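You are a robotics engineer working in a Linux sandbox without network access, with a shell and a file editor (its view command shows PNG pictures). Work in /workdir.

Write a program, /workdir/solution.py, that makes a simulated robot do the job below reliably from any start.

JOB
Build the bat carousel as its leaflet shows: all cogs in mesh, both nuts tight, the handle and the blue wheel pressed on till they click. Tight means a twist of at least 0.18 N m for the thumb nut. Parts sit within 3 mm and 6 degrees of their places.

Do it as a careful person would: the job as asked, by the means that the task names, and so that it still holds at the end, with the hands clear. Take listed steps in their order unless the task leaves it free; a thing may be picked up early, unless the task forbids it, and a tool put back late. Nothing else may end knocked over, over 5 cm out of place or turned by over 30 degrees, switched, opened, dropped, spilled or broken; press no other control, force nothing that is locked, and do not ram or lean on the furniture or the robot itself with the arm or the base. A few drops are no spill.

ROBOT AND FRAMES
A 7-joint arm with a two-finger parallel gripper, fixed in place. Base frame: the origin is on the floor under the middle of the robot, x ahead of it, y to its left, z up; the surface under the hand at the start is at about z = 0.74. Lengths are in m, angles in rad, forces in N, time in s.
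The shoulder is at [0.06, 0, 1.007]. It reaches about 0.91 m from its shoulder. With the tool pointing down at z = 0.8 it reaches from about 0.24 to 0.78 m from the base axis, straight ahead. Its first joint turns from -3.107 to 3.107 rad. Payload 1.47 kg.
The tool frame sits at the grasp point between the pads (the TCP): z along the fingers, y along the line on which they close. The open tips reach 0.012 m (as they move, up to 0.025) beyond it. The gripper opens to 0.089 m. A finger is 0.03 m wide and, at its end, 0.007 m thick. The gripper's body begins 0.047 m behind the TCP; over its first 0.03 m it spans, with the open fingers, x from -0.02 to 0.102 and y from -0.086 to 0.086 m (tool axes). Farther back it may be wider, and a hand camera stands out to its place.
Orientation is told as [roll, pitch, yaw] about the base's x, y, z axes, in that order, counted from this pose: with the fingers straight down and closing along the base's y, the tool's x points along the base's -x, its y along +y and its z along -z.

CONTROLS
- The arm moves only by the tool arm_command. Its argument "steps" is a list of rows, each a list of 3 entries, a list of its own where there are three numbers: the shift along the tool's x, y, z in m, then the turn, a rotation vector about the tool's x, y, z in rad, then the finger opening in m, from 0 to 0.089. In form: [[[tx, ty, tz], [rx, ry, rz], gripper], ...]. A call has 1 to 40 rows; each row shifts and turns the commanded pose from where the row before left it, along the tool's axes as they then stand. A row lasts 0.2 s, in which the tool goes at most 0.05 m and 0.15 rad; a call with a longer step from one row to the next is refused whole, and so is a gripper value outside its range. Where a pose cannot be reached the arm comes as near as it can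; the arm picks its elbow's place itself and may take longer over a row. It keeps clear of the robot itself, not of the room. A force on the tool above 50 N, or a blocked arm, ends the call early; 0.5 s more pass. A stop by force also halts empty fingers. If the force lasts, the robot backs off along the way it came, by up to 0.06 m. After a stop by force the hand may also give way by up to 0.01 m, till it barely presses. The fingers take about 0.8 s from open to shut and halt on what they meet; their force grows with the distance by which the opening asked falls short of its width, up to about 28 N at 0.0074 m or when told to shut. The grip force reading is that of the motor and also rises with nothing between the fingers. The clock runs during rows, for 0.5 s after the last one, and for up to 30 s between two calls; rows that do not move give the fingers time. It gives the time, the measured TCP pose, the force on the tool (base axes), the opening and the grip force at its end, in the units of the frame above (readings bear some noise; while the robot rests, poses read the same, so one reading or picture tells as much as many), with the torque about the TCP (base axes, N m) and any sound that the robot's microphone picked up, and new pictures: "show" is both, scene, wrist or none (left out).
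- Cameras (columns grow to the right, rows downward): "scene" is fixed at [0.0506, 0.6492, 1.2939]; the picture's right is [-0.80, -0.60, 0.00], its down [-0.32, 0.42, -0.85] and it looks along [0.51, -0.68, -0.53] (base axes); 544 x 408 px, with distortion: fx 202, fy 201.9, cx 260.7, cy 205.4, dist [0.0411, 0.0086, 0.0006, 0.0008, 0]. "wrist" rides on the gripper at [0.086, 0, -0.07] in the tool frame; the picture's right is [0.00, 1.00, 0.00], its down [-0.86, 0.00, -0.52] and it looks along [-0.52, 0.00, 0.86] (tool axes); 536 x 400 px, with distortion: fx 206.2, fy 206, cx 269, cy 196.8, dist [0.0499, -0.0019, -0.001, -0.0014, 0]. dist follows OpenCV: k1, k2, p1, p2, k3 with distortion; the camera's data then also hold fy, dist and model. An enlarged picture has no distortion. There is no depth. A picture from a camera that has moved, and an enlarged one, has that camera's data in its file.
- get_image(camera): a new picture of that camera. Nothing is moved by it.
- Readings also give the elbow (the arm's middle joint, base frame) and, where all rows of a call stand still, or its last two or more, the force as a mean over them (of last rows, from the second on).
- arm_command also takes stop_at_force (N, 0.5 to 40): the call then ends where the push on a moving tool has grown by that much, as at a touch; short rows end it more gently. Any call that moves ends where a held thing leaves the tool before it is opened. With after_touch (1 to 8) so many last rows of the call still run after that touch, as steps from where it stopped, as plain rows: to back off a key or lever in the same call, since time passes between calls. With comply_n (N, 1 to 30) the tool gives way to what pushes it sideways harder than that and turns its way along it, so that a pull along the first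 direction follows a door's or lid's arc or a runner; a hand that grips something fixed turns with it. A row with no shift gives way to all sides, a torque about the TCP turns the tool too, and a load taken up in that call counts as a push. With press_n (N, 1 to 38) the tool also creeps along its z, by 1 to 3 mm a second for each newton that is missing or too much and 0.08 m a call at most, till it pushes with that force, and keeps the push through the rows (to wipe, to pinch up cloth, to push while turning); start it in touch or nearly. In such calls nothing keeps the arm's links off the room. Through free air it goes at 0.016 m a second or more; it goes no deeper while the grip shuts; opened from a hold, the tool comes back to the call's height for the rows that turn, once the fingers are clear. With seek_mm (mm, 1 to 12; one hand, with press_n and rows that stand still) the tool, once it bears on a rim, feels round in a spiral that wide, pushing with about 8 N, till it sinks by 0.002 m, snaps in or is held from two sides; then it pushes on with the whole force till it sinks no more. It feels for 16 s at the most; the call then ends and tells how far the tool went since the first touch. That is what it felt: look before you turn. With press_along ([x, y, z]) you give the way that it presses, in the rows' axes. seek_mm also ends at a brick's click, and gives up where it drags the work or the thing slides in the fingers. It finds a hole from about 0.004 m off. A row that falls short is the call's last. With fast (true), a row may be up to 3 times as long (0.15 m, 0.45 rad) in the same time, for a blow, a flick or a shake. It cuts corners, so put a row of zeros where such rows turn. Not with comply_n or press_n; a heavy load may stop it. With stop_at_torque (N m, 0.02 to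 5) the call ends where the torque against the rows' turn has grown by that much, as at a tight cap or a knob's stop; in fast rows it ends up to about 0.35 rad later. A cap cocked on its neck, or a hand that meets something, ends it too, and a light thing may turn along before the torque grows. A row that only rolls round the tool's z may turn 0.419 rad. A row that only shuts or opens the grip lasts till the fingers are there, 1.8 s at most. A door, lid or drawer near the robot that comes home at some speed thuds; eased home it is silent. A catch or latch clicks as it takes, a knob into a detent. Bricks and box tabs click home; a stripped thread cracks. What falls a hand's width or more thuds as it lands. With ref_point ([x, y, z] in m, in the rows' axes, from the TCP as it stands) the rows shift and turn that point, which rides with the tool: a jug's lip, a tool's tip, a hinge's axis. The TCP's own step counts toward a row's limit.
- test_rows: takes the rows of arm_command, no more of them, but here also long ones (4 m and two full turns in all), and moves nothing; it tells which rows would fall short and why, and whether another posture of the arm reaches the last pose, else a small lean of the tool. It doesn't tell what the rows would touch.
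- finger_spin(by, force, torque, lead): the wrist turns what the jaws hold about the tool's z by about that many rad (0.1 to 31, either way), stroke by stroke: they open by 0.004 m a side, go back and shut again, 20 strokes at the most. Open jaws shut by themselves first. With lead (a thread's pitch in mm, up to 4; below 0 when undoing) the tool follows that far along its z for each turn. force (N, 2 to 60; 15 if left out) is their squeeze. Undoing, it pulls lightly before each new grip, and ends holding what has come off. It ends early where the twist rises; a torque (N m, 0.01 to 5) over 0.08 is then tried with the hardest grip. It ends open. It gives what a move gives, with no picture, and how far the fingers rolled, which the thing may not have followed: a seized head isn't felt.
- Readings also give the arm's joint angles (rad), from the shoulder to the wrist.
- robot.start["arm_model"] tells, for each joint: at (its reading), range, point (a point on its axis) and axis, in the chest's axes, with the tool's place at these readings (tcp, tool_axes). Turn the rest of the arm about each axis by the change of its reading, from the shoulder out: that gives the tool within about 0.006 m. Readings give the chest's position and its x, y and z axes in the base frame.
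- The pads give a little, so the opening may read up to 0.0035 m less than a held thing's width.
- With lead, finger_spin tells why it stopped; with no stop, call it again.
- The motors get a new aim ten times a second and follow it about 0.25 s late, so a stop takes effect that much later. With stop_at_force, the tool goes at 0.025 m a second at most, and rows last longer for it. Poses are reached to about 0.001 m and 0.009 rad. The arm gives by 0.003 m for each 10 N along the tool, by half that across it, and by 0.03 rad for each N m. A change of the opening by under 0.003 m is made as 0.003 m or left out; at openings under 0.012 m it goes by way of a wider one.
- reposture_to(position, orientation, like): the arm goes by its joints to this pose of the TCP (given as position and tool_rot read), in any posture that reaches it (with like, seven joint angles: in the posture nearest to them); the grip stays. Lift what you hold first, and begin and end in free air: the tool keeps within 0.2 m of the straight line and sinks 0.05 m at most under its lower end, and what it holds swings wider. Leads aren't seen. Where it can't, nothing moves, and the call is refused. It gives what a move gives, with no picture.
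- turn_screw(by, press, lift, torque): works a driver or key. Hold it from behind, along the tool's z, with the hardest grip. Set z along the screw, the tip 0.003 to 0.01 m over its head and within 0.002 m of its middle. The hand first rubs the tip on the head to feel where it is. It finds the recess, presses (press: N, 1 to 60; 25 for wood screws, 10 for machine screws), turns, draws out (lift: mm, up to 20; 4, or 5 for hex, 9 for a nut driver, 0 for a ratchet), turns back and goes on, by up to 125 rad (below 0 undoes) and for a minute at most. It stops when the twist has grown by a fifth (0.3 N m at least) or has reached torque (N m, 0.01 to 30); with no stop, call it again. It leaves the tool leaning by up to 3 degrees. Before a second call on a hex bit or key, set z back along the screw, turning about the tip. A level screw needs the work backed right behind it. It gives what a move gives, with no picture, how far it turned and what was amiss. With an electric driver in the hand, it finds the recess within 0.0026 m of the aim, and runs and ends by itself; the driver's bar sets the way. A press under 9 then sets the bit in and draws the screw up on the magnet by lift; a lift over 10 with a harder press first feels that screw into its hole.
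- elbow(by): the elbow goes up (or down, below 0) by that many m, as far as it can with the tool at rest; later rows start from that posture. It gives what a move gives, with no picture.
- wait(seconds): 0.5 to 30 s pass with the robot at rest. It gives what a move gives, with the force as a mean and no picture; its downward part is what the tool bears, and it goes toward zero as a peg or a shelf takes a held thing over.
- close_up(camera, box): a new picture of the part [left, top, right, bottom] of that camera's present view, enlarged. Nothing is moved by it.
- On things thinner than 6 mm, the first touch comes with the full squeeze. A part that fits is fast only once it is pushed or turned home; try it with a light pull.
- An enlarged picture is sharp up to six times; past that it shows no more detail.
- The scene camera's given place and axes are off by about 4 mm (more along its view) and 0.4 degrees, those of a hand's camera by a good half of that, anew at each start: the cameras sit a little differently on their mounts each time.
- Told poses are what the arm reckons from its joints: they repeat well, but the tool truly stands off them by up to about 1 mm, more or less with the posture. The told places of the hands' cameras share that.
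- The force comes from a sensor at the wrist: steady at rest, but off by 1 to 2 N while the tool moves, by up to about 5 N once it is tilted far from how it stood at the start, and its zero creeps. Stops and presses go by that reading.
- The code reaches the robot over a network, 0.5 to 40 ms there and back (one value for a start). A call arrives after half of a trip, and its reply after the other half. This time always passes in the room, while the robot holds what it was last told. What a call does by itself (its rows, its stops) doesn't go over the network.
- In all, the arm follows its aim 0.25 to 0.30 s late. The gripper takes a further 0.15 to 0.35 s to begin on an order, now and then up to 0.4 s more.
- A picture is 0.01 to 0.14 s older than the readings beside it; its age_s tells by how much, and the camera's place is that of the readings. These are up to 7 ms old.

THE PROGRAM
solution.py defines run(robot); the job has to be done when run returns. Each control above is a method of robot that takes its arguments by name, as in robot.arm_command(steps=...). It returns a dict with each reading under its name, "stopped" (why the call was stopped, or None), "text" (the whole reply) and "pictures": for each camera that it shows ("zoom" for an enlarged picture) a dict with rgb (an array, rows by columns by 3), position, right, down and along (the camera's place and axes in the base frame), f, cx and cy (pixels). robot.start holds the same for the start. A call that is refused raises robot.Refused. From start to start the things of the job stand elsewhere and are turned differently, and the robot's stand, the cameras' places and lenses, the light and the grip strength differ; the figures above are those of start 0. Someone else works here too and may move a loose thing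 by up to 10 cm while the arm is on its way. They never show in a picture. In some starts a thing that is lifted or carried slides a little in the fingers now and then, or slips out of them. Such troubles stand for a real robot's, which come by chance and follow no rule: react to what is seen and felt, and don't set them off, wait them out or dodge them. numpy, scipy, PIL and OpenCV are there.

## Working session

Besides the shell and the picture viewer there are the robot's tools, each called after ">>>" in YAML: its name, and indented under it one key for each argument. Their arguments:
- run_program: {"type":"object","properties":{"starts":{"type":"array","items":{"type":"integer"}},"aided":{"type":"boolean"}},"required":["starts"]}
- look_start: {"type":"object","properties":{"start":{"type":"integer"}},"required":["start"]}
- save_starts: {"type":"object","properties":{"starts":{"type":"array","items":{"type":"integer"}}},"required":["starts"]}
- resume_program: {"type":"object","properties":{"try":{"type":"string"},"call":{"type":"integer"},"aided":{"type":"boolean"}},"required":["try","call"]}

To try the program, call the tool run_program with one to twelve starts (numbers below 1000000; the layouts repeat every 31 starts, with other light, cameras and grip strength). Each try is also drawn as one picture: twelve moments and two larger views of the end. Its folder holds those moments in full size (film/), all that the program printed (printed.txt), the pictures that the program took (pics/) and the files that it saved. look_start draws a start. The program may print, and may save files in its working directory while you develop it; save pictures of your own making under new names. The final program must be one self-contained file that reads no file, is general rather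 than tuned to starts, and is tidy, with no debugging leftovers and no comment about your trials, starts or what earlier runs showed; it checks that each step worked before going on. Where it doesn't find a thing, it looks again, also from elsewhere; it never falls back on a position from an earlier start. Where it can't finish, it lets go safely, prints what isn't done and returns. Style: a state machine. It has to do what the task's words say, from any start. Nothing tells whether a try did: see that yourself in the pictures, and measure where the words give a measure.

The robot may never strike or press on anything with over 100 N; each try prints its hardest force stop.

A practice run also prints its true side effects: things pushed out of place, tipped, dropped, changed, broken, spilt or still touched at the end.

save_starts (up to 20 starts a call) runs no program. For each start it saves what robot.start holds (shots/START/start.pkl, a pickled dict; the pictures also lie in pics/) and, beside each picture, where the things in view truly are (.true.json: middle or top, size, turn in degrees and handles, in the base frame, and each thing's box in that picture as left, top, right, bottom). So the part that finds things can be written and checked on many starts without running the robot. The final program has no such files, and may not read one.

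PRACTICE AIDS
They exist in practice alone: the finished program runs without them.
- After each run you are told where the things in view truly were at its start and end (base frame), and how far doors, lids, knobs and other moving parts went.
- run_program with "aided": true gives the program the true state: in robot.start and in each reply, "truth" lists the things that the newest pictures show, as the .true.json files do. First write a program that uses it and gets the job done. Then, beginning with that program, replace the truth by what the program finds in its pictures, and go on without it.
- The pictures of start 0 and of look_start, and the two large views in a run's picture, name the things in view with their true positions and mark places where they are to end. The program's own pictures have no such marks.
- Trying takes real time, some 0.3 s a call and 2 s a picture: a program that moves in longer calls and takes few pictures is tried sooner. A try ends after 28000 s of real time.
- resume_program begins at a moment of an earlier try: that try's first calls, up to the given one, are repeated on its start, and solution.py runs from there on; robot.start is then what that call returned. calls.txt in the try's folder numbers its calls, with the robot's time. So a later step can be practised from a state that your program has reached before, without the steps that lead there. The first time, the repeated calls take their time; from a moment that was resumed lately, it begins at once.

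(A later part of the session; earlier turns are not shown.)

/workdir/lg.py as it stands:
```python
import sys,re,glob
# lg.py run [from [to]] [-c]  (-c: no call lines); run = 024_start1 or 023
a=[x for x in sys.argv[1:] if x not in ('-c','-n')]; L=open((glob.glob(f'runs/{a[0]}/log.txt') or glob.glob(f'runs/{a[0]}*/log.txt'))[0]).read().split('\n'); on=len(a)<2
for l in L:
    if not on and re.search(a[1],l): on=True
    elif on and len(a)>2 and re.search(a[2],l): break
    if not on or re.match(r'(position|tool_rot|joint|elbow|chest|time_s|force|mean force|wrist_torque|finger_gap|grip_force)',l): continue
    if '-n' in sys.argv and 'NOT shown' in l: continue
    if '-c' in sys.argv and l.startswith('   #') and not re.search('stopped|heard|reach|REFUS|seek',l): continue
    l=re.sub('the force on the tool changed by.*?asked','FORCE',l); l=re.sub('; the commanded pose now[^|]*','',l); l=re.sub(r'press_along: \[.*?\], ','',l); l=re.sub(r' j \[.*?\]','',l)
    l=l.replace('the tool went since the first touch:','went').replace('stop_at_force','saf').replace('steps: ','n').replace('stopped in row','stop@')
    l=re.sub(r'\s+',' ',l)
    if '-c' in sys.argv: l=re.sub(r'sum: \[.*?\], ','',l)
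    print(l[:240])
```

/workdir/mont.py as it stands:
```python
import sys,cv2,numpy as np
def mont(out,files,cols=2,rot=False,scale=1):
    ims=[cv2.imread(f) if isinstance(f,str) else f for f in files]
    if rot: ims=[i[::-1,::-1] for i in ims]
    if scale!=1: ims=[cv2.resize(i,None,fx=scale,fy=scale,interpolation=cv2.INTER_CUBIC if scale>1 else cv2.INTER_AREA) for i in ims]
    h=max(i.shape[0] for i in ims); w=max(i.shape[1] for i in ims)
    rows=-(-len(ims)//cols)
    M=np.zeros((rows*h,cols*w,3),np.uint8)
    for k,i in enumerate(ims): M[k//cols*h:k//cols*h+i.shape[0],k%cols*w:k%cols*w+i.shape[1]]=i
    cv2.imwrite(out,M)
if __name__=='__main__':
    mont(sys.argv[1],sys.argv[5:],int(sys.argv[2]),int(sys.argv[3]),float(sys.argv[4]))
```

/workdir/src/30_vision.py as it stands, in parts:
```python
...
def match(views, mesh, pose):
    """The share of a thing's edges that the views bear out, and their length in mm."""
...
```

>>> run_program:
  starts: [16,19,20,21,22,23,24,25,26,27,28,29]
  aided: true

```text
start 16: the program ran to its end; ended at 2729 s after 1015 calls; force stops 0; side effects: none; picture: runs/030_start16/film.png
truly, at the start (base frame, m): orange cog middle [0.612, 0.376, 0.779], turned 105.0 degrees; white cog middle [0.4, 0.104, 0.751], turned 129.0 degrees; green cog middle [0.525, 0.417, 0.756], turned 118.0 degrees; purple cog middle [0.746, 0.229, 0.779], turned 151.0 degrees; spacer pillar middle [0.721, 0.333, 0.761], turned -89.0 degrees; spacer pillar middle [0.755, 0.13, 0.761], turned 151.0 degrees; bridge bar middle [0.668, 0.07, 0.763], turned -90.0 degrees; flying bat middle [0.693, -0.09, 0.772], turned -90.0 degrees; flying bat middle [0.693, -0.156, 0.772], turned -90.0 degrees; flying bat middle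 [0.693, -0.222, 0.772], turned -90.0 degrees; thumb nut middle [0.554, -0.103, 0.756], turned 151.0 degrees; thumb nut middle [0.388, 0.029, 0.747], turned -133.0 degrees; winding handle middle [0.747, -0.032, 0.757], turned -27.0 degrees; bat wheel middle [0.76, -0.253, 0.768], turned -137.0 degrees; carousel plinth middle [0.543, 0.07, 0.782], turned -90.0 degrees; bat carousel board middle [0.618, 0.07, 0.75], turned -90.0 degrees
truly, at the end (base frame, m): orange cog middle [0.544, 0.129, 0.802], turned -90.0 degrees; white cog middle [0.544, 0.089, 0.783], turned -148.0 degrees; green cog middle [0.545, 0.053, 0.783], turned 21.0 degrees; purple cog middle [0.545, 0.013, 0.802], turned -119.0 degrees; spacer pillar middle [0.545, 0.177, 0.783], turned -23.0 degrees; spacer pillar middle [0.545, -0.034, 0.783], turned 59.0 degrees; bridge bar middle [0.376, 0.293, 0.744], turned 90.0 degrees; flying bat middle [0.694, -0.089, 0.772], turned -90.0 degrees; flying bat middle [0.694, -0.155, 0.772], turned -90.0 degrees; flying bat middle [0.694, -0.221, 0.772], turned -90.0 degrees; thumb nut middle [0.555, -0.103, 0.756], turned 151.0 degrees; thumb nut middle [0.388, 0.029, 0.747], turned -133.0 degrees; winding handle middle [0.748, -0.032, 0.757], turned -27.0 degrees; bat wheel middle [0.761, -0.252, 0.768], turned -137.0 degrees; carousel plinth middle [0.545, 0.071, 0.782], turned -90.0 degrees; bat carousel board middle [0.619, 0.07, 0.75], turned -90.0 degrees
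put_on: dropped on purpose
put_on: the bridge doesn't go onto its seat
put_on: the bridge doesn't go onto its seat
put_on: the bridge doesn't go onto its seat
put_on: the bridge doesn't go onto its seat
put_on: the bridge doesn't go onto its seat
put_on: the bridge doesn't go onto its seat
put_on: the bridge doesn't go onto its seat
put_on: the bridge doesn't go onto its seat
put_on: the bridge doesn't go onto its seat
put_on: the bridge doesn't go onto its seat
Not done: bridge, nut, nut, handle, wheel, bat, bat, bat
parts 6 cpu 188

start 19: the program ran to its end; ended at 1503 s after 551 calls; force stops 0; side effects: none; picture: runs/030_start19/film.png
truly, at the start (base frame, m): orange cog middle [0.62, 0.397, 0.779], turned -111.0 degrees; white cog middle [0.469, 0.258, 0.76], turned -149.0 degrees; green cog middle [0.564, 0.486, 0.751], turned 122.0 degrees; purple cog middle [0.61, 0.282, 0.779], turned -61.0 degrees; spacer pillar middle [0.697, 0.356, 0.761], turned -150.0 degrees; spacer pillar middle [0.756, 0.208, 0.761], turned 60.0 degrees; bridge bar middle [0.668, 0.07, 0.763], turned -90.0 degrees; flying bat middle [0.693, -0.09, 0.772], turned -90.0 degrees; flying bat middle [0.693, -0.156, 0.772], turned -90.0 degrees; flying bat middle [0.693, -0.222, 0.772], turned -90.0 degrees; thumb nut middle [0.417, -0.112, 0.747], turned 136.0 degrees; thumb nut middle [0.457, -0.009, 0.749], turned 127.0 degrees; winding handle middle [0.618, -0.107, 0.757], turned 108.0 degrees; bat wheel middle [0.598, -0.21, 0.768], turned -90.0 degrees; tea towel middle [0.548, -0.403, 0.76], its own corners [[0.541, -0.535, 0.741], [0.607, -0.421, 0.742], [0.491, -0.298, 0.741], [0.521, -0.487, 0.759]], 23% lying open; carousel plinth middle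 [0.543, 0.07, 0.782], turned -90.0 degrees
truly, at the end (base frame, m): orange cog middle [0.541, 0.126, 0.802], turned 175.0 degrees; white cog middle [0.541, 0.087, 0.783], turned 112.0 degrees; green cog middle [0.542, 0.05, 0.783], turned 168.0 degrees; purple cog middle [0.542, 0.011, 0.802], turned -108.0 degrees; spacer pillar middle [0.541, 0.174, 0.783], turned -121.0 degrees; spacer pillar middle [0.542, -0.036, 0.783], turned 35.0 degrees; bridge bar middle [0.541, 0.069, 0.8], turned -90.0 degrees; flying bat middle [0.537, 0.032, 0.871], turned 13.0 degrees; flying bat middle [0.525, -0.003, 0.871], turned -49.0 degrees; flying bat middle [0.562, 0.004, 0.871], turned 71.0 degrees; thumb nut middle [0.541, 0.174, 0.811], turned 132.0 degrees; thumb nut middle [0.542, -0.036, 0.811], turned 114.0 degrees; winding handle middle [0.542, 0.136, 0.837], turned -95.0 degrees; bat wheel middle [0.542, 0.011, 0.841], turned -108.0 degrees; carousel plinth middle [0.542, 0.069, 0.782], turned -90.0 degrees; bat carousel board middle [0.617, 0.07, 0.75], turned -90.0 degrees
put_on: dropped on purpose
put_on: dropped on purpose
put_on: dropped on purpose
pick: the fingers met something on their way to the wheel
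The carousel is built.
parts 14 cpu 197

start 20: the program ran to its end; ended at 1545 s after 606 calls; force stops 0; side effects: none; picture: runs/030_start20/film.png
truly, at the start (base frame, m): orange cog middle [0.642, 0.304, 0.779], turned -94.0 degrees; white cog middle [0.477, 0.277, 0.76], turned -131.0 degrees; green cog middle [0.474, 0.357, 0.758], turned -30.0 degrees; purple cog middle [0.608, 0.21, 0.779], turned -21.0 degrees; spacer pillar middle [0.699, 0.302, 0.761], turned 77.0 degrees; spacer pillar middle [0.736, -0.127, 0.761], turned -105.0 degrees; bridge bar middle [0.668, 0.02, 0.763], turned -90.0 degrees; flying bat middle [0.693, -0.14, 0.772], turned -90.0 degrees; flying bat middle [0.693, -0.206, 0.772], turned -90.0 degrees; flying bat middle [0.693, -0.272, 0.772], turned -90.0 degrees; thumb nut middle [0.384, -0.087, 0.747], turned 7.0 degrees; thumb nut middle [0.41, -0.012, 0.747], turned -3.0 degrees; winding handle middle [0.708, 0.026, 0.757], turned -53.0 degrees; bat wheel middle [0.598, -0.26, 0.768], turned -90.0 degrees; tea towel middle [0.548, -0.453, 0.76], its own corners [[0.541, -0.586, 0.741], [0.607, -0.471, 0.742], [0.491, -0.348, 0.741], [0.52, -0.538, 0.759]], 23% lying open
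truly, at the end (base frame, m): orange cog middle [0.544, 0.077, 0.802], turned -102.0 degrees; white cog middle [0.543, 0.038, 0.783], turned -167.0 degrees; green cog middle [0.544, 0.002, 0.783], turned -68.0 degrees; purple cog middle [0.544, -0.038, 0.802], turned 46.0 degrees; bridge bar middle [0.543, 0.02, 0.8], turned 90.0 degrees; flying bat middle [0.549, -0.017, 0.871], turned -14.0 degrees; flying bat middle [0.559, -0.053, 0.871], turned 47.0 degrees; flying bat middle [0.523, -0.044, 0.871], turned -73.0 degrees; thumb nut middle [0.543, 0.125, 0.811], turned 18.0 degrees; thumb nut middle [0.543, -0.085, 0.811], turned -77.0 degrees; winding handle middle [0.546, 0.087, 0.837], turned -102.0 degrees; bat wheel middle [0.544, -0.038, 0.841], turned -134.0 degrees; carousel plinth middle [0.543, 0.02, 0.782], turned -90.0 degrees; bat carousel board middle [0.618, 0.02, 0.75], turned -90.0 degrees; bat carousel leaflet middle [0.897, 0.004, 0.873], turned -91.0 degrees
put_on: dropped on purpose
put_on: dropped on purpose
put_on: dropped on purpose
put_on: dropped on purpose
put_on: dropped on purpose
The carousel is built.
parts 14 cpu 175

start 21: the program ran to its end; ended at 1964 s after 783 calls; force stops 0; side effects: none; picture: runs/030_start21/film.png
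truly, at the start (base frame, m): orange cog middle [0.69, 0.386, 0.779], turned 161.0 degrees; white cog middle [0.429, 0.169, 0.751], turned -174.0 degrees; green cog middle [0.541, 0.381, 0.76], turned -146.0 degrees; purple cog middle [0.641, 0.227, 0.779], turned 174.0 degrees; spacer pillar middle [0.762, 0.313, 0.761], turned -134.0 degrees; spacer pillar middle [0.73, 0.233, 0.761], turned 141.0 degrees; bridge bar middle [0.668, 0.07, 0.763], turned -90.0 degrees; flying bat middle [0.693, -0.09, 0.772], turned -90.0 degrees; flying bat middle [0.693, -0.156, 0.772], turned -90.0 degrees; flying bat middle [0.693, -0.222, 0.772], turned -90.0 degrees; thumb nut middle [0.394, 0.058, 0.747], turned -12.0 degrees; thumb nut middle [0.521, -0.086, 0.756], turned -75.0 degrees; winding handle middle [0.711, -0.02, 0.757], turned -72.0 degrees; bat wheel middle [0.572, -0.178, 0.768], turned -18.0 degrees
truly, at the end (base frame, m): orange cog middle [0.543, 0.127, 0.802], turned 178.0 degrees; white cog middle [0.542, 0.088, 0.783], turned 145.0 degrees; green cog middle [0.543, 0.051, 0.783], turned 146.0 degrees; purple cog middle [0.543, 0.012, 0.802], turned 160.0 degrees; spacer pillar middle [0.543, 0.174, 0.783], turned -48.0 degrees; spacer pillar middle [0.543, -0.036, 0.783], turned 70.0 degrees; bridge bar middle [0.543, 0.07, 0.8], turned -90.0 degrees; flying bat middle [0.557, -0.005, 0.871], turned 39.0 degrees; flying bat middle [0.522, 0.008, 0.871], turned -80.0 degrees; flying bat middle [0.552, 0.032, 0.871], turned -21.0 degrees; thumb nut middle [0.543, -0.036, 0.811], turned -32.0 degrees; thumb nut middle [0.543, 0.174, 0.811], turned 7.0 degrees; winding handle middle [0.533, 0.128, 0.837], turned -1.0 degrees; bat wheel middle [0.543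, 0.012, 0.841], turned -21.0 degrees; carousel plinth middle [0.543, 0.069, 0.782], turned -90.0 degrees; bat carousel board middle [0.618, 0.07, 0.75], turned -90.0 degrees
put_on: dropped on purpose
put_on: dropped on purpose
put_on: dropped on purpose
put_on: dropped on purpose
put_on: dropped on purpose
set_down: the arm was stopped on its way
put_on: the arm was stopped on its way
put_on: dropped on purpose
put_on: dropped on purpose
The carousel is built.
parts 14 cpu 216

start 22: the program ran to its end; ended at 1933 s after 619 calls; force stops 0; side effects: none; picture: runs/030_start22/film.png
truly, at the start (base frame, m): orange cog middle [0.703, 0.466, 0.776], turned 145.0 degrees; white cog middle [0.472, 0.298, 0.76], turned 33.0 degrees; green cog middle [0.526, 0.444, 0.76], turned 152.0 degrees; purple cog middle [0.737, 0.179, 0.779], turned 142.0 degrees; spacer pillar middle [0.606, 0.472, 0.748], turned -4.0 degrees; spacer pillar middle [0.733, 0.259, 0.761], turned 127.0 degrees; bridge bar middle [0.668, 0.12, 0.763], turned -90.0 degrees; flying bat middle [0.693, -0.04, 0.772], turned -90.0 degrees; flying bat middle [0.693, -0.106, 0.772], turned -90.0 degrees; flying bat middle [0.693, -0.172, 0.772], turned -90.0 degrees; thumb nut middle [0.469, -0.099, 0.756], turned 58.0 degrees; thumb nut middle [0.527, -0.166, 0.756], turned -91.0 degrees; winding handle middle [0.732, 0.086, 0.757], turned -130.0 degrees; bat wheel middle [0.749, -0.18, 0.768], turned 24.0 degrees; carousel plinth middle [0.543, 0.12, 0.782], turned -90.0 degrees
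truly, at the end (base frame, m): orange cog middle [0.542, 0.177, 0.802], turned 180.0 degrees; white cog middle [0.542, 0.138, 0.783], turned 72.0 degrees; green cog middle [0.542, 0.102, 0.783], turned 116.0 degrees; purple cog middle [0.542, 0.062, 0.802], turned 44.0 degrees; spacer pillar middle [0.542, 0.225, 0.783], turned 171.0 degrees; spacer pillar middle [0.543, 0.015, 0.783], turned 92.0 degrees; bridge bar middle [0.61, 0.068, 0.753], turned -87.0 degrees; flying bat middle [0.693, -0.04, 0.772], turned -90.0 degrees; flying bat middle [0.693, -0.106, 0.772], turned -90.0 degrees; flying bat middle [0.693, -0.172, 0.772], turned -90.0 degrees; thumb nut middle [0.469, -0.099, 0.756], turned 58.0 degrees; thumb nut middle [0.527, -0.166, 0.756], turned -91.0 degrees; winding handle middle [0.732, 0.086, 0.757], turned -130.0 degrees; bat wheel middle [0.749, -0.18, 0.768], turned 24.0 degrees; carousel plinth middle [0.542, 0.12, 0.782], turned -90.0 degrees; bat carousel board middle [0.618, 0.12, 0.75], turned -90.0 degrees
put_on: dropped on purpose
put_on: dropped on purpose
put_on: dropped on purpose
Not done: bridge, nut, nut, handle, wheel, bat, bat, bat
parts 6 cpu 1326

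start 23: the program ran to its end; ended at 1826 s after 827 calls; force stops 0; side effects: none; picture: runs/030_start23/film.png
truly, at the start (base frame, m): orange cog middle [0.736, 0.311, 0.777], turned -99.0 degrees; white cog middle [0.42, 0.062, 0.751], turned 131.0 degrees; green cog middle [0.419, 0.349, 0.751], turned 57.0 degrees; purple cog middle [0.749, 0.128, 0.779], turned -34.0 degrees; spacer pillar middle [0.665, 0.249, 0.761], turned -56.0 degrees; spacer pillar middle [0.765, -0.012, 0.761], turned 35.0 degrees; bridge bar middle [0.668, -0.03, 0.763], turned -90.0 degrees; flying bat middle [0.693, -0.19, 0.772], turned -90.0 degrees; flying bat middle [0.693, -0.256, 0.772], turned -90.0 degrees; flying bat middle [0.693, -0.322, 0.772], turned -90.0 degrees; thumb nut middle [0.469, -0.291, 0.756], turned -41.0 degrees; thumb nut middle [0.403, -0.042, 0.747], turned -124.0 degrees; winding handle middle [0.645, -0.241, 0.757], turned 23.0 degrees; bat wheel middle [0.566, -0.296, 0.768], turned 98.0 degrees
truly, at the end (base frame, m): orange cog middle [0.543, 0.027, 0.802], turned -93.0 degrees; white cog middle [0.543, -0.012, 0.783], turned 81.0 degrees; green cog middle [0.542, -0.049, 0.783], turned -24.0 degrees; purple cog middle [0.543, -0.088, 0.802], turned -89.0 degrees; spacer pillar middle [0.542, 0.074, 0.783], turned 128.0 degrees; bridge bar middle [0.543, -0.03, 0.8], turned -90.0 degrees; flying bat middle [0.521, -0.088, 0.871], turned -86.0 degrees; flying bat middle [0.554, -0.106, 0.871], turned -148.0 degrees; flying bat middle [0.553, -0.069, 0.871], turned -29.0 degrees; thumb nut middle [0.542, 0.074, 0.811], turned -17.0 degrees; thumb nut middle [0.543, -0.136, 0.811], turned -141.0 degrees; winding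 handle middle [0.532, 0.027, 0.837], turned -2.0 degrees; bat wheel middle [0.543, -0.088, 0.841], turned 91.0 degrees; carousel plinth middle [0.542, -0.031, 0.782], turned -90.0 degrees; bat carousel board middle [0.618, -0.03, 0.75], turned -90.0 degrees; bat carousel leaflet middle [0.896, -0.027, 0.873], turned -90.0 degrees
put_on: dropped on purpose
put_on: dropped on purpose
put_on: dropped on purpose
put_on: dropped on purpose
put_on: the bat doesn't go onto its seat
pick: the bat has slipped out
The carousel is built.
parts 14 cpu 218

start 24: the program ran to its end; ended at 2659 s after 1009 calls; force stops 0; side effects: none; picture: runs/030_start24/film.png
truly, at the start (base frame, m): orange cog middle [0.632, 0.312, 0.777], turned -14.0 degrees; white cog middle [0.387, -0.041, 0.751], turned 47.0 degrees; green cog middle [0.515, 0.295, 0.76], turned 125.0 degrees; purple cog middle [0.721, 0.186, 0.779], turned -66.0 degrees; spacer pillar middle [0.787, 0.25, 0.748], turned 90.0 degrees; spacer pillar middle [0.753, -0.112, 0.761], turned 170.0 degrees; bridge bar middle [0.668, -0.03, 0.763], turned -90.0 degrees; flying bat middle [0.693, -0.19, 0.772], turned -90.0 degrees; flying bat middle [0.693, -0.256, 0.772], turned -90.0 degrees; flying bat middle [0.693, -0.322, 0.772], turned -90.0 degrees; thumb nut middle [0.439, 0.08, 0.747], turned 52.0 degrees; thumb nut middle [0.429, -0.199, 0.747], turned 73.0 degrees; winding handle middle [0.721, -0.033, 0.757], turned -22.0 degrees; bat wheel middle [0.791, -0.336, 0.759], turned 164.0 degrees; carousel plinth middle [0.543, -0.03, 0.782], turned -90.0 degrees; tea towel middle [0.548, -0.503, 0.76], its own corners [[0.542, -0.635, 0.741], [0.608, -0.521, 0.742], [0.491, -0.398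, 0.741], [0.521, -0.587, 0.759]], 23% lying open
truly, at the end (base frame, m): 
put_on: dropped on purpose
pick: the fingers met something on their way to the spacer
pick: the fingers met something on their way to the spacer
put_on: the bridge doesn't go onto its seat
pick: the bridge has slipped out
put_on: the bridge doesn't go onto its seat
put_on: the bridge doesn't go onto its seat
put_on: the bridge doesn't go onto its seat
put_on: the bridge doesn't go onto its seat
put_on: the bridge doesn't go onto its seat
put_on: the bridge doesn't go onto its seat
put_on: the bridge doesn't go onto its seat
put_on: the bridge doesn't go onto its seat
Not done: bridge, nut, nut, handle, wheel, bat, bat, bat
parts 6 cpu 192

start 25: the program ran to its end; ended at 2593 s after 991 calls; force stops 0; side effects: none; picture: runs/030_start25/film.png
truly, at the start (base frame, m): orange cog middle [0.66, 0.487, 0.779], turned 103.0 degrees; white cog middle [0.398, 0.213, 0.751], turned -55.0 degrees; green cog middle [0.459, 0.442, 0.758], turned -145.0 degrees; purple cog middle [0.618, 0.383, 0.779], turned 115.0 degrees; spacer pillar middle [0.743, 0.487, 0.761], turned 167.0 degrees; spacer pillar middle [0.708, 0.113, 0.761], turned -133.0 degrees; bridge bar middle [0.668, 0.17, 0.763], turned -90.0 degrees; flying bat middle [0.693, 0.01, 0.772], turned -90.0 degrees; flying bat middle [0.693, -0.056, 0.772], turned -90.0 degrees; flying bat middle [0.693, -0.122, 0.772], turned -90.0 degrees; thumb nut middle [0.459, 0.134, 0.751], turned -86.0 degrees; thumb nut middle [0.473, -0.11, 0.756], turned 52.0 degrees; winding handle middle [0.597, -0.005, 0.757], turned 116.0 degrees; bat wheel middle [0.746, -0.152, 0.768], turned 173.0 degrees;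 carousel plinth middle [0.543, 0.17, 0.782], turned -90.0 degrees; bat carousel board middle [0.618, 0.17, 0.75], turned -90.0 degrees
truly, at the end (base frame, m): orange cog middle [0.542, 0.228, 0.802], turned 85.0 degrees; white cog middle [0.541, 0.188, 0.783], turned -27.0 degrees; green cog middle [0.541, 0.152, 0.783], turned -118.0 degrees; purple cog middle [0.541, 0.112, 0.802], turned 74.0 degrees; bridge bar middle [0.541, 0.17, 0.8], turned -91.0 degrees; flying bat middle [0.525, 0.127, 0.871], turned 44.0 degrees; flying bat middle [0.535, 0.092, 0.871], turned 165.0 degrees; flying bat middle [0.561, 0.117, 0.871], turned -75.0 degrees; thumb nut middle [0.542, 0.275, 0.811], turned -52.0 degrees; thumb nut middle [0.54, 0.065, 0.811], turned 68.0 degrees; winding handle middle [0.532, 0.229, 0.837], turned -5.0 degrees; bat wheel middle [0.541, 0.112, 0.841], turned 164.0 degrees; carousel plinth middle [0.541, 0.17, 0.782], turned -90.0 degrees; bat carousel board middle [0.616, 0.17, 0.75], turned -90.0 degrees; bat carousel leaflet middle [0.888, 0.159, 0.873], turned -89.0 degrees
put_on: dropped on purpose
put_on: dropped on purpose
put_on: dropped on purpose
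put_on: dropped on purpose
put_on: dropped on purpose
nudge: the bat can't be reached
The carousel is built.
parts 14 cpu 308

start 26: the program ran to its end; ended at 1639 s after 650 calls; force stops 0; side effects: none; picture: runs/030_start26/film.png
truly, at the start (base frame, m): orange cog middle [0.606, 0.411, 0.777], turned 64.0 degrees; white cog middle [0.489, 0.263, 0.76], turned -45.0 degrees; green cog middle [0.487, 0.38, 0.76], turned 149.0 degrees; purple cog middle [0.722, 0.094, 0.779], turned 5.0 degrees; spacer pillar middle [0.712, 0.427, 0.748], turned 0.0 degrees; spacer pillar middle [0.749, 0.033, 0.761], turned -20.0 degrees; bridge bar middle [0.668, 0.07, 0.763], turned -90.0 degrees; flying bat middle [0.693, -0.09, 0.772], turned -90.0 degrees; flying bat middle [0.693, -0.156, 0.772], turned -90.0 degrees; flying bat middle [0.693, -0.222, 0.772], turned -90.0 degrees; thumb nut middle [0.415, 0.164, 0.747], turned 35.0 degrees; thumb nut middle [0.459, 0.075, 0.749], turned -161.0 degrees; winding handle middle [0.728, -0.03, 0.757], turned -83.0 degrees; bat wheel middle [0.759, -0.208, 0.768], turned 179.0 degrees; tea towel middle [0.548, -0.403, 0.76], its own corners [[0.541, -0.536, 0.741], [0.607, -0.421, 0.742], [0.491, -0.298, 0.741], [0.52, -0.488, 0.759]], 23% lying open; carousel plinth middle [0.543, 0.07, 0.782], turned -90.0 degrees
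truly, at the end (base frame, m): orange cog middle [0.544, 0.127, 0.802], turned 0.0 degrees; white cog middle [0.544, 0.088, 0.783], turned -37.0 degrees; green cog middle [0.543, 0.051, 0.783], turned 118.0 degrees; purple cog middle [0.544, 0.012, 0.802], turned 16.0 degrees; spacer pillar middle [0.544, -0.035, 0.783], turned 38.0 degrees; spacer pillar middle [0.543, 0.174, 0.783], turned -24.0 degrees; bridge bar middle [0.544, 0.069, 0.8], turned -90.0 degrees; flying bat middle [0.55, -0.009, 0.871], turned 17.0 degrees; flying bat middle [0.559, 0.028, 0.871], turned 136.0 degrees; flying bat middle [0.523, 0.017, 0.871], turned 77.0 degrees; thumb nut middle [0.544, -0.035, 0.811], turned 94.0 degrees; thumb nut middle [0.544, 0.175, 0.811], turned -166.0 degrees; winding handle middle [0.544, 0.137, 0.837], turned -90.0 degrees; bat wheel middle [0.544, 0.012, 0.841], turned -164.0 degrees; carousel plinth middle [0.544, 0.07, 0.782], turned -90.0 degrees; bat carousel board middle [0.618, 0.07, 0.75], turned -90.0 degrees
put_on: dropped on purpose
put_on: dropped on purpose
put_on: dropped on purpose
put_on: dropped on purpose
put_on: dropped on purpose
set_down: the arm was stopped on its way
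put_on: the arm was stopped on its way
put_on: dropped on purpose
The carousel is built.
parts 14 cpu 186

start 27: the program ran to its end; ended at 2652 s after 1018 calls; force stops 0; side effects: none; picture: runs/030_start27/film.png
truly, at the start (base frame, m): orange cog middle [0.76, 0.293, 0.779], turned 22.0 degrees; white cog middle [0.395, -0.047, 0.751], turned 50.0 degrees; green cog middle [0.482, 0.312, 0.757], turned 86.0 degrees; purple cog middle [0.751, 0.054, 0.779], turned -157.0 degrees; spacer pillar middle [0.621, 0.221, 0.761], turned -114.0 degrees; spacer pillar middle [0.752, -0.154, 0.761], turned 128.0 degrees; bridge bar middle [0.668, -0.03, 0.763], turned -90.0 degrees; flying bat middle [0.693, -0.19, 0.772], turned -90.0 degrees; flying bat middle [0.693, -0.256, 0.772], turned -90.0 degrees; flying bat middle [0.693, -0.322, 0.772], turned -90.0 degrees; thumb nut middle [0.359, -0.2, 0.747], turned -19.0 degrees; thumb nut middle [0.529, -0.319, 0.756], turned 119.0 degrees; winding handle middle [0.734, -0.039, 0.757], turned 173.0 degrees; bat wheel middle [0.598, -0.31, 0.768], turned -90.0 degrees
truly, at the end (base frame, m): orange cog middle [0.545, 0.029, 0.802], turned -64.0 degrees; white cog middle [0.545, -0.01, 0.783], turned 169.0 degrees; green cog middle [0.546, -0.047, 0.783], turned 0.0 degrees; purple cog middle [0.545, -0.086, 0.802], turned -126.0 degrees; spacer pillar middle [0.546, -0.134, 0.783], turned -164.0 degrees; spacer pillar middle [0.545, 0.076, 0.783], turned -106.0 degrees; bridge bar middle [0.38, 0.266, 0.744], turned 90.0 degrees; flying bat middle [0.695, -0.189, 0.772], turned -90.0 degrees; flying bat middle [0.695, -0.255, 0.772], turned -90.0 degrees; flying bat middle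 [0.695, -0.321, 0.772], turned -90.0 degrees; thumb nut middle [0.359, -0.2, 0.747], turned -19.0 degrees; thumb nut middle [0.531, -0.318, 0.756], turned 119.0 degrees; winding handle middle [0.736, -0.038, 0.757], turned 173.0 degrees; bat wheel middle [0.6, -0.309, 0.768], turned -90.0 degrees; carousel plinth middle [0.545, -0.029, 0.782], turned -90.0 degrees; bat carousel board middle [0.62, -0.029, 0.75], turned -90.0 degrees
put_on: dropped on purpose
put_on: the bridge doesn't go onto its seat
put_on: the bridge doesn't go onto its seat
put_on: the bridge doesn't go onto its seat
put_on: the bridge doesn't go onto its seat
put_on: the bridge doesn't go onto its seat
put_on: the bridge doesn't go onto its seat
put_on: the bridge doesn't go onto its seat
put_on: the bridge doesn't go onto its seat
put_on: the bridge doesn't go onto its seat
put_on: the bridge doesn't go onto its seat
Not done: bridge, nut, nut, handle, wheel, bat, bat, bat
parts 6 cpu 198

start 28: the program ran to its end; ended at 2565 s after 998 calls; force stops 0; side effects: none; picture: runs/030_start28/film.png
truly, at the start (base frame, m): orange cog middle [0.691, 0.247, 0.779], turned 81.0 degrees; white cog middle [0.397, -0.035, 0.751], turned 155.0 degrees; green cog middle [0.546, 0.315, 0.756], turned -107.0 degrees; purple cog middle [0.725, 0.037, 0.779], turned 161.0 degrees; spacer pillar middle [0.766, 0.257, 0.761], turned -46.0 degrees; spacer pillar middle [0.584, 0.178, 0.761], turned -164.0 degrees; bridge bar middle [0.668, -0.03, 0.763], turned -90.0 degrees; flying bat middle [0.693, -0.19, 0.772], turned -90.0 degrees; flying bat middle [0.693, -0.256, 0.772], turned -90.0 degrees; flying bat middle [0.693, -0.322, 0.772], turned -90.0 degrees; thumb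 nut middle [0.498, -0.245, 0.756], turned 43.0 degrees; thumb nut middle [0.495, -0.312, 0.756], turned -64.0 degrees; winding handle middle [0.614, -0.184, 0.757], turned -146.0 degrees; bat wheel middle [0.644, -0.309, 0.768], turned -79.0 degrees; carousel plinth middle [0.543, -0.03, 0.782], turned -90.0 degrees; bat carousel board middle [0.618, -0.03, 0.75], turned -90.0 degrees
truly, at the end (base frame, m): orange cog middle [0.545, 0.028, 0.802], turned -27.0 degrees; white cog middle [0.544, -0.011, 0.783], turned -106.0 degrees; green cog middle [0.545, -0.047, 0.783], turned -61.0 degrees; purple cog middle [0.544, -0.087, 0.802], turned -85.0 degrees; spacer pillar middle [0.544, 0.076, 0.783], turned -10.0 degrees; spacer pillar middle [0.545, -0.134, 0.783], turned 144.0 degrees; bridge bar middle [0.377, 0.293, 0.744], turned -90.0 degrees; flying bat middle [0.694, -0.19, 0.772], turned -90.0 degrees; flying bat middle [0.694, -0.256, 0.772], turned -90.0 degrees; flying bat middle [0.694, -0.322, 0.772], turned -90.0 degrees; winding handle middle [0.615, -0.184, 0.757], turned -146.0 degrees; bat wheel middle [0.645, -0.309, 0.768], turned -80.0 degrees; carousel plinth middle [0.545, -0.029, 0.782], turned -90.0 degrees; bat carousel board middle [0.619, -0.03, 0.75], turned -90.0 degrees
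put_on: dropped on purpose
put_on: dropped on purpose
put_on: the bridge doesn't go onto its seat
put_on: the bridge doesn't go onto its seat
put_on: the bridge doesn't go onto its seat
put_on: the bridge doesn't go onto its seat
put_on: the bridge doesn't go onto its seat
put_on: the bridge doesn't go onto its seat
put_on: the bridge doesn't go onto its seat
put_on: the bridge doesn't go onto its seat
put_on: the bridge doesn't go onto its seat
Not done: bridge, nut, nut, handle, wheel, bat, bat, bat
parts 6 cpu 204

start 29: the program ran to its end; ended at 3219 s after 1117 calls; force stops 0; side effects: none; picture: runs/030_start29/film.png
truly, at the start (base frame, m): orange cog middle [0.716, 0.376, 0.779], turned 91.0 degrees; white cog middle [0.429, 0.195, 0.751], turned -49.0 degrees; green cog middle [0.521, 0.439, 0.76], turned 55.0 degrees; purple cog middle [0.695, 0.308, 0.779], turned -72.0 degrees; spacer pillar middle [0.632, 0.447, 0.761], turned 97.0 degrees; spacer pillar middle [0.715, 0.129, 0.761], turned 173.0 degrees; bridge bar middle [0.668, 0.12, 0.763], turned -90.0 degrees; flying bat middle [0.693, -0.04, 0.772], turned -90.0 degrees; flying bat middle [0.693, -0.106, 0.772], turned -90.0 degrees; flying bat middle [0.693, -0.172, 0.772], turned -90.0 degrees; thumb nut middle [0.417, 0.095, 0.747], turned -120.0 degrees; thumb nut middle [0.362, -0.101, 0.747], turned -70.0 degrees; winding handle middle [0.664, -0.081, 0.757], turned -169.0 degrees; bat wheel middle [0.574, -0.155, 0.768], turned 180.0 degrees; carousel plinth middle [0.543, 0.12, 0.782], turned -90.0 degrees; bat carousel board middle [0.618, 0.12, 0.75], turned -90.0 degrees
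truly, at the end (base frame, m): orange cog middle [0.546, 0.18, 0.802], turned -95.0 degrees; white cog middle [0.545, 0.14, 0.783], turned 37.0 degrees; green cog middle [0.546, 0.104, 0.783], turned -137.0 degrees; purple cog middle [0.546, 0.065, 0.802], turned 37.0 degrees; spacer pillar middle [0.546, 0.018, 0.783], turned 82.0 degrees; spacer pillar middle [0.546, 0.228, 0.783], turned -113.0 degrees; bridge bar middle [0.379, 0.294, 0.744], turned -90.0 degrees; flying bat middle [0.695, -0.038, 0.772], turned -90.0 degrees; flying bat middle [0.695, -0.104, 0.772], turned -90.0 degrees; flying bat middle [0.695, -0.17, 0.772], turned -90.0 degrees; thumb nut middle [0.417, 0.095, 0.747], turned -120.0 degrees; thumb nut middle [0.362, -0.101, 0.747], turned -70.0 degrees; winding handle middle [0.667, -0.079, 0.757], turned -169.0 degrees; bat wheel middle [0.576, -0.153, 0.768], turned 180.0 degrees; carousel plinth middle [0.546, 0.122, 0.782], turned -90.0 degrees; bat carousel board middle [0.62, 0.122, 0.75], turned -90.0 degrees
put_on: dropped on purpose
pick: the purple cog didn't come up
put_on: dropped on purpose
put_on: the arm was stopped on its way
put_on: the bridge doesn't go onto its seat
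put_on: the bridge doesn't go onto its seat
put_on: the bridge doesn't go onto its seat
put_on: the bridge doesn't go onto its seat
put_on: the bridge doesn't go onto its seat
put_on: the bridge doesn't go onto its seat
put_on: the bridge doesn't go onto its seat
put_on: the bridge isn't seen in the fingers
put_on: the bridge isn't seen in the fingers
Not done: bridge, nut, nut, handle, wheel, bat, bat, bat
parts 6 cpu 221
```

```bash
cd /workdir; python3 lg.py 030_start16 "choose .call [0-9]+. bridge" TROUBLE | cut -c1-230 | head -50; for s in 16 19 20 21 22 23 24 25 26 27 28 29; do python3 lg.py 030_start$s -c | grep -m1 "shown bridge" | cut -c1-140;  python3 lg.py 030_start$s -c | grep -m1 "choose.*bridge"; done
```

```text
== choose (call 244) bridge direct=True w22 open36 cost 1.23 lean 0->0 tip [ 0. 0. -6.4] cpu 26.0
== pick bridge (after call 244)
 #245 arm {n13, sum: [-67.1, 144.2, 20.8], g: 35.9} -> [0.6659, 0.0711, 0.8187] F [0.1, 0.4, 0.0] gap 0.036 
 shown bridge [1.0 124.5 -13.7] tilt 0.4 head -0.2 0.85/454 pic 246 true [3, -1, 4] tilt 0 yaw -0
 #247 arm {n5, sum: [0.8, -0.1, 14.9], g: 35.9} -> [0.6652, 0.0717, 0.804] F [-0.1, 0.2, 0.1] gap 0.036 
 #248 arm {n13, saf: 5, sum: [0.1, 0.3, 30.1], g: 35.9} -> [0.6651, 0.0716, 0.774] F [-0.2, 0.1, 0.1] gap 0.036 
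 #249 arm {n2, sum: [0.0, 0.0, 0.0], g: 9.9} -> [0.6651, 0.0716, 0.774] F [-0.1, 0.2, 0.2] gap 0.022 
 #250 arm {n4, saf: 12, sum: [-0.1, 0.0, -15.0], g: 9.9} -> [0.6652, 0.0721, 0.7895] F [0.1, 0.4, -0.4] gap 0.022 
 #251 arm {n6, sum: [-0.2, 0.0, -35.0], g: 9.9} -> [0.6654, 0.0726, 0.8246] F [0.0, 0.3, -0.4] gap 0.022 
grip kept [ 0.05 -0.71 -0.01] [-0.42 -0.3 -0.49]
 shown bridge [-0.1 123.9 36.9] tilt 0.7 head 0.3 0.78/336 pic 252 true [2, -1, 3] tilt 0 yaw -1
== put_on bridge (after call 252)
 #253 arm {n8, sum: [-0.3, -124.3, -52.2], g: 9.9} -> [0.5413, 0.072, 0.8769] F [0.1, 0.2, -0.6] gap 0.022 
grip kept [ 0.29 -0.17 -0.01] [-0.16 0.28 0.08]
 shown bridge [-0.9 -1.0 89.0] tilt 0.2 head -0.1 0.78/333 pic 254 true [3, -1, 4] tilt 0 yaw -0
site change [-0.29 -3. -0.01] -0.27 [ 0.74 258.7 ]
 #256 arm {n6, sum: [-3.9, 0.9, 19.8], g: 9.9} -> [0.5417, 0.0682, 0.8571] F [0.0, 0.1, -0.3] gap 0.022 
 #257 arm {n1, sum: [-0.1, 0.2, 5.5], g: 9.9} -> [0.5423, 0.068, 0.8515] F [0.1, 0.4, -0.3] gap 0.022 
 #258 arm {n35, saf: 4, sum: [0.1, 0.5, 41.7], g: 9.9} -> [0.5423, 0.0677, 0.8475] F [0.0, 0.2, 0.3] gap 0.0217 stop@ 7: FORCE
 left 34.59
 #259 arm {n2, press_n: 8, seek_mm: 3, sum: [0.0, 0.0, 0.0], g: 9.9} -> [0.5442, 0.0706, 0.8471] F [-0.4, 0.0, 7.2] gap 0.0217 went [0.0012, 0.0022, -0.0002]
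 #260 arm {n31, saf: 4, sum: [0.3, 0.2, 37.2], g: 9.9} -> [0.5442, 0.0707, 0.8473] F [-0.2, 0.1, 0.9] gap 0.0217 stop@ 4: FORCE
 left 34.38
 #261 arm {n1, sum: [-0.1, -0.1, -9.8], g: 9.9} -> [0.5428, 0.071, 0.8573] F [0.0, 0.3, -0.4] gap 0.0217 
 #262 arm {n6, sum: [-2.8, -2.2, -20.0], g: 9.9} -> [0.5406, 0.0679, 0.8766] F [0.2, 0.4, -0.3] gap 0.0217 
grip kept [-0. -0.02 -0.01] [-0.29 -0.21 0.11]
 shown bridge [0.1 -1.4 88.8] tilt 0.1 head -0.0 0.75/333 pic 263 true [3, -1, 3] tilt 1 yaw -0
site change [ 0.18 -3. -0.01] 0.01 [ 0.74 258.54]
 #265 arm {n5, sum: [-2.9, 1.2, 19.7], g: 9.9} -> [0.5413, 0.0654, 0.8567] F [-0.2, 0.5, -0.4] gap 0.0217 
 #266 arm {n1, sum: [-0.2, 0.5, 5.3], g: 9.9} -> [0.5424, 0.0648, 0.8517] F [0.0, 0.2, -0.4] gap 0.0217 
 #267 arm {n35, saf: 4, sum: [-0.1, 0.7, 41.7], g: 9.9} -> [0.5423, 0.0649, 0.8475] F [-0.1, 0.2, 0.5] gap 0.0217 stop@ 8: FORCE
 left 34.6
 #268 arm {n2, press_n: 8, seek_mm: 3, sum: [0.0, 0.0, 0.0], g: 9.9} -> [0.5473, 0.0652, 0.8472] F [0.0, 1.0, 7.6] gap 0.0217 went [0.0038, 0.0, -0.0001]
 #269 arm {n31, saf: 4, sum: [-0.0, 0.7, 37.3], g: 9.9} -> [0.5481, 0.0654, 0.8469] F [0.1, 0.0, 0.3] gap 0.0217 stop@ 4: FORCE
 left 34.0
 #270 arm {n2, sum: [0.0, -0.1, -10.2], g: 9.9} -> [0.5477, 0.0653, 0.8573] F [0.3, 0.3, -0.6] gap 0.0217 
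 #271 arm {n6, sum: [-0.2, -6.2, -19.9], g: 9.9} -> [0.5421, 0.0649, 0.8775] F [0.1, 0.2, -0.5] gap 0.0217 
grip kept [ 0.02 0. -0.01] [-0.34 -0.22 0.01]
 shown bridge [0.2 0.0 89.8] tilt 0.6 head 0.3 0.76/333 pic 272 true [2, -1, 3] tilt 1 yaw -0
site change [ 0.07 -3. -0.01] 0.01 [ 0.74 259.48]
 #274 arm {n6, sum: [-3.0, 0.5, 20.3], g: 9.9} -> [0.5423, 0.0622, 0.857] F [0.1, 0.0, -0.5] gap 0.0217 
 #275 arm {n1, sum: [-0.1, 0.1, 5.5], g: 9.9} -> [0.5423, 0.0623, 0.8517] F [0.1, 0.2, -0.5] gap 0.0217 
 #276 arm {n35, saf: 4, sum: [-0.3, 0.9, 41.7], g: 9.9} -> [0.5426, 0.0623, 0.8472] F [0.1, -0.2, 0.4] gap 0.0217 stop@ 7: FORCE
 left 34.37
 #277 arm {n2, press_n: 8, seek_mm: 3, sum: [0.0, 0.0, 0.0], g: 9.9} -> [0.5439, 0.0602, 0.8471] F [0.5, 1.1, 7.2] gap 0.0217 went [0.0002, -0.0019, 0.0]
 #278 arm {n31, saf: 4, sum: [-0.0, 0.7, 37.3], g: 9.9} -> [0.545, 0.0604, 0.8471] F [0.1, 0.1, 0.1] gap 0.0217 stop@ 4: FORCE
 left 34.27
 #279 arm {n1, sum: [0.0, -0.2, -9.9], g: 9.9} -> [0.5447, 0.0602, 0.8571] F [0.0, 0.2, -0.9] gap 0.0217 
 #280 arm {n6, sum: [1.7, -3.0, -19.9], g: 9.9} -> [0.5428, 0.0622, 0.8767] F [0.3, 0.1, -0.5] gap 0.0217 
grip kept [-0.27 0.01 -0.02] [-0.3 -0.16 0.01]
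 shown bridge [-0.4 124.5 -13.6] tilt 0.0 head 0.0 0.85/1299 pic 44 true [3, -1, 4] tilt 0 yaw -0
== choose (call 244) bridge direct=True w22 open36 cost 1.23 lean 0->0 tip [ 0. 0. -6.4] cpu 26.0
 shown bridge [-0.0 125.0 -12.5] tilt 0.0 head -0.0 0.80/1300 pic 44 true [0, 1, 1] tilt 0 yaw -0
== choose (call 235) bridge direct=True w22 open36 cost 1.23 lean 0->0 tip [ 0. 0. -6.4] cpu 26.5
 shown bridge [-0.4 125.0 -12.3] tilt 0.0 head -180.0 0.85/1354 pic 45 true [1, 0, 1] tilt 0 yaw 180
== choose (call 321) bridge direct=True w22 open36 cost 3.58 lean 0->0 tip [-35. 0. -6.4] cpu 28.2
 shown bridge [-0.3 125.0 -12.3] tilt 0.0 head 180.0 0.81/1295 pic 44 true [0, -2, 1] tilt 0 yaw 180
== choose (call 390) bridge direct=True w22 open36 cost 1.23 lean 0->0 tip [ 0. 0. -6.4] cpu 25.7
 shown bridge [0.2 125.1 -11.9] tilt 0.0 head 179.9 0.79/1314 pic 44 true [-1, -1, 1] tilt 0 yaw 180
== choose (call 338) bridge direct=True w22 open36 cost 1.21 lean 0->0 tip [ 0. 0. -6.4] cpu 25.9
 shown bridge [-0.3 124.7 -12.4] tilt 0.0 head -180.0 0.80/1361 pic 45 true [1, 1, 2] tilt 0 yaw -180
== choose (call 266) bridge direct=True w22 open36 cost 1.25 lean 0->0 tip [ 0. 0. -6.4] cpu 26.4
 shown bridge [-0.4 125.3 -12.0] tilt 0.0 head 0.0 0.83/1382 pic 45 true [-1, -2, 1] tilt 0 yaw -0
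== choose (call 281) bridge direct=True w22 open36 cost 1.29 lean 0->0 tip [ 0. 0. -1.6] cpu 26.7
 shown bridge [0.4 125.0 -11.9] tilt 0.0 head -0.1 0.75/1316 pic 44 true [-1, 0, 1] tilt 0 yaw -0
== choose (call 361) bridge direct=True w22 open36 cost 1.20 lean 0->0 tip [ 0. 0. -6.4] cpu 27.0
 shown bridge [0.2 125.0 -12.2] tilt 0.0 head 180.0 0.81/1302 pic 44 true [0, 1, 1] tilt 0 yaw 180
== choose (call 356) bridge direct=True w22 open36 cost 1.23 lean 0->0 tip [ 0. 0. -6.4] cpu 26.7
 shown bridge [-0.4 125.0 -12.1] tilt 0.0 head -179.9 0.79/1380 pic 45 true [-1, 1, 1] tilt 0 yaw -180
== choose (call 237) bridge direct=True w22 open36 cost 1.25 lean 0->0 tip [ 0. 0. -6.4] cpu 26.2
 shown bridge [-0.1 125.0 -12.0] tilt 0.0 head -180.0 0.79/1397 pic 45 true [0, 1, 0] tilt 0 yaw -180
== choose (call 258) bridge direct=True w22 open36 cost 1.25 lean 0->0 tip [ 0. 0. -6.4] cpu 26.2
 shown bridge [-0.2 125.2 -12.1] tilt 0.0 head 0.0 0.81/1305 pic 44 true [1, 0, 1] tilt 0 yaw -0
== choose (call 334) bridge direct=True w22 open36 cost 1.21 lean 0->0 tip [ 0. 0. -6.4] cpu 25.8Traceback (most recent call last):
  File "/workdir/lg.py", line 14, in <module>
    print(l[:240])
    ~~~~~^^^^^^^^^
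BrokenPipeError: [Errno 32] Broken pipe
Traceback (most recent call last):
  File "/workdir/lg.py", line 14, in <module>
    print(l[:240])
    ~~~~~^^^^^^^^^
BrokenPipeError: [Errno 32] Broken pipe
Traceback (most recent call last):
  File "/workdir/lg.py", line 14, in <module>
    print(l[:240])
    ~~~~~^^^^^^^^^
BrokenPipeError: [Errno 32] Broken pipe
Traceback (most recent call last):
  File "/workdir/lg.py", line 14, in <module>
    print(l[:240])
    ~~~~~^^^^^^^^^
BrokenPipeError: [Errno 32] Broken pipe
Traceback (most recent call last):
  File "/workdir/lg.py", line 14, in <module>
    print(l[:240])
    ~~~~~^^^^^^^^^
BrokenPipeError: [Errno 32] Broken pipe
Traceback (most recent call last):
  File "/workdir/lg.py", line 14, in <module>
    print(l[:240])
    ~~~~~^^^^^^^^^
BrokenPipeError: [Errno 32] Broken pipe
Traceback (most recent call last):
  File "/workdir/lg.py", line 14, in <module>
    print(l[:240])
    ~~~~~^^^^^^^^^
BrokenPipeError: [Errno 32] Broken pipe
Traceback (most recent call last):
  File "/workdir/lg.py", line 14, in <module>
    print(l[:240])
    ~~~~~^^^^^^^^^
BrokenPipeError: [Errno 32] Broken pipe
Exception ignored on flushing sys.stdout:
BrokenPipeError: [Errno 32] Broken pipe
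Traceback (most recent call last):
  File "/workdir/lg.py", line 14, in <module>
    print(l[:240])
    ~~~~~^^^^^^^^^
BrokenPipeError: [Errno 32] Broken pipe
Traceback (most recent call last):
  File "/workdir/lg.py", line 14, in <module>
    print(l[:240])
    ~~~~~^^^^^^^^^
BrokenPipeError: [Errno 32] Broken pipe
Traceback (most recent call last):
  File "/workdir/lg.py", line 14, in <module>
    print(l[:240])
    ~~~~~^^^^^^^^^
BrokenPipeError: [Errno 32] Broken pipe
Traceback (most recent call last):
  File "/workdir/lg.py", line 14, in <module>
    print(l[:240])
    ~~~~~^^^^^^^^^
BrokenPipeError: [Errno 32] Broken pipe
Traceback (most recent call last):
  File "/workdir/lg.py", line 14, in <module>
    print(l[:240])
    ~~~~~^^^^^^^^^
BrokenPipeError: [Errno 32] Broken pipe
Traceback (most recent call last):
  File "/workdir/lg.py", line 14, in <module>
    print(l[:240])
    ~~~~~^^^^^^^^^
BrokenPipeError: [Errno 32] Broken pipe
Traceback (most recent call last):
  File "/workdir/lg.py", line 14, in <module>
    print(l[:240])
    ~~~~~^^^^^^^^^
BrokenPipeError: [Errno 32] Broken pipe
Traceback (most recent call last):
  File "/workdir/lg.py", line 14, in <module>
    print(l[:240])
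    ~~~~~^^^^^^^^^
BrokenPipeError: [Errno 32] Broken pipe
Traceback (most recent call last):
  File "/workdir/lg.py", line 14, in <module>
    print(l[:240])
    ~~~~~^^^^^^^^^
BrokenPipeError: [Errno 32] Broken pipe
Traceback (most recent call last):
  File "/workdir/lg.py", line 14, in <module>
    print(l[:240])
    ~~~~~^^^^^^^^^
BrokenPipeError: [Errno 32] Broken pipe
Traceback (most recent call last):
  File "/workdir/lg.py", line 14, in <module>
    print(l[:240])
    ~~~~~^^^^^^^^^
BrokenPipeError: [Errno 32] Broken pipe
Traceback (most recent call last):
  File "/workdir/lg.py", line 14, in <module>
    print(l[:240])
    ~~~~~^^^^^^^^^
BrokenPipeError: [Errno 32] Broken pipe
Traceback (most recent call last):
  File "/workdir/lg.py", line 14, in <module>
    print(l[:240])
    ~~~~~^^^^^^^^^
BrokenPipeError: [Errno 32] Broken pipe
Traceback (most recent call last):
  File "/workdir/lg.py", line 14, in <module>
    print(l[:240])
    ~~~~~^^^^^^^^^
BrokenPipeError: [Errno 32] Broken pipe
```

```bash
cd /workdir && sed -i '1a import signal; signal.signal(signal.SIGPIPE, signal.SIG_DFL)' lg.py && python3 - <<'E'
import re,glob,collections,numpy as np
for batch in ('026','030'):
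    D=collections.defaultdict(list)
    for f in sorted(glob.glob(f'runs/{batch}_start*/log.txt')):
        kind=None; first=False
        for l in open(f):
            m=re.match(r'== put_on (.*) \(',l)
            if m: kind=m.group(1); first=True
            if l.startswith('site change') and first:
                v=[float(x) for x in re.findall(r'-?\d+\.?\d*(?:e[-+]?\d+)?',l)]; D[kind].append(v); first=False
    for k,v in D.items():
        v=np.array(v); print(batch,k,len(v),'rms',np.sqrt((v[:,:2]**2).mean(0)).round(2),'max',np.abs(v[:,:2]).max(0),'share',v[:,4].min(),'len',v[:,5].min(),np.median(v[:,5]))
E
ls runs/030_start16/pics | wc -l; cd runs/030_start16; python3 ../../mont.py ../../v/m.png 2 0 1 ov_0254.jpg ov_0255.jpg
```

```text
026 orange cog 12 rms [0.62 0.4 ] max [1.29 1.05] share 0.49 len 411.81 655.905
026 white cog 12 rms [0.64 0.45] max [1.29 0.82] share 0.5 len 653.15 765.625
026 green cog 12 rms [0.81 0.54] max [1.84 1.2 ] share 0.46 len 386.72 730.185
026 purple cog 12 rms [0.58 0.44] max [1.08 0.76] share 0.44 len 585.69 632.975
026 spacer 24 rms [0.78 0.71] max [1.61 1.82] share 0.45 len 280.75 475.015
026 bridge 12 rms [0.96 0.01] max [1.83 0.03] share 0.44 len 252.02 255.615
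026 nut 32 rms [0.72 0.62] max [1.66 1.53] share 0.43 len 128.29 476.235
026 handle 10 rms [0.63 1.2 ] max [0.98 2.31] share 0.49 len 245.75 310.175
026 wheel 10 rms [0.69 0.32] max [1.29 0.65] share 0.55 len 237.65 404.555
026 bat 30 rms [0.69 0.5 ] max [1.37 1.11] share 0.53 len 234.46 423.805
030 orange cog 12 rms [0.63 0.52] max [1.17 0.97] share 0.52 len 458.66 767.72
030 white cog 12 rms [0.59 0.44] max [1.48 0.72] share 0.54 len 459.14 825.505
030 green cog 12 rms [0.5  0.22] max [1.14 0.46] share 0.54 len 359.46 720.6500000000001
030 purple cog 12 rms [0.83 0.33] max [1.64 0.84] share 0.5 len 577.24 630.51
030 spacer 24 rms [0.71 1.21] max [1.69 2.46] share 0.53 len 433.56 501.14500000000004
030 bridge 58 rms [0.9  2.81] max [3.94 3.03] share 0.5 len 215.35 265.185
030 nut 14 rms [1.38 2.62] max [3.13 5.68] share 0.51 len 374.08 471.805
030 handle 7 rms [1.27 1.86] max [2.   3.09] share 0.54 len 201.99 249.52
030 wheel 6 rms [1.09 1.19] max [1.75 2.15] share 0.64 len 311.31 403.785
030 bat 19 rms [0.77 0.52] max [1.59 1.03] share 0.54 len 232.46 429.9
558
```

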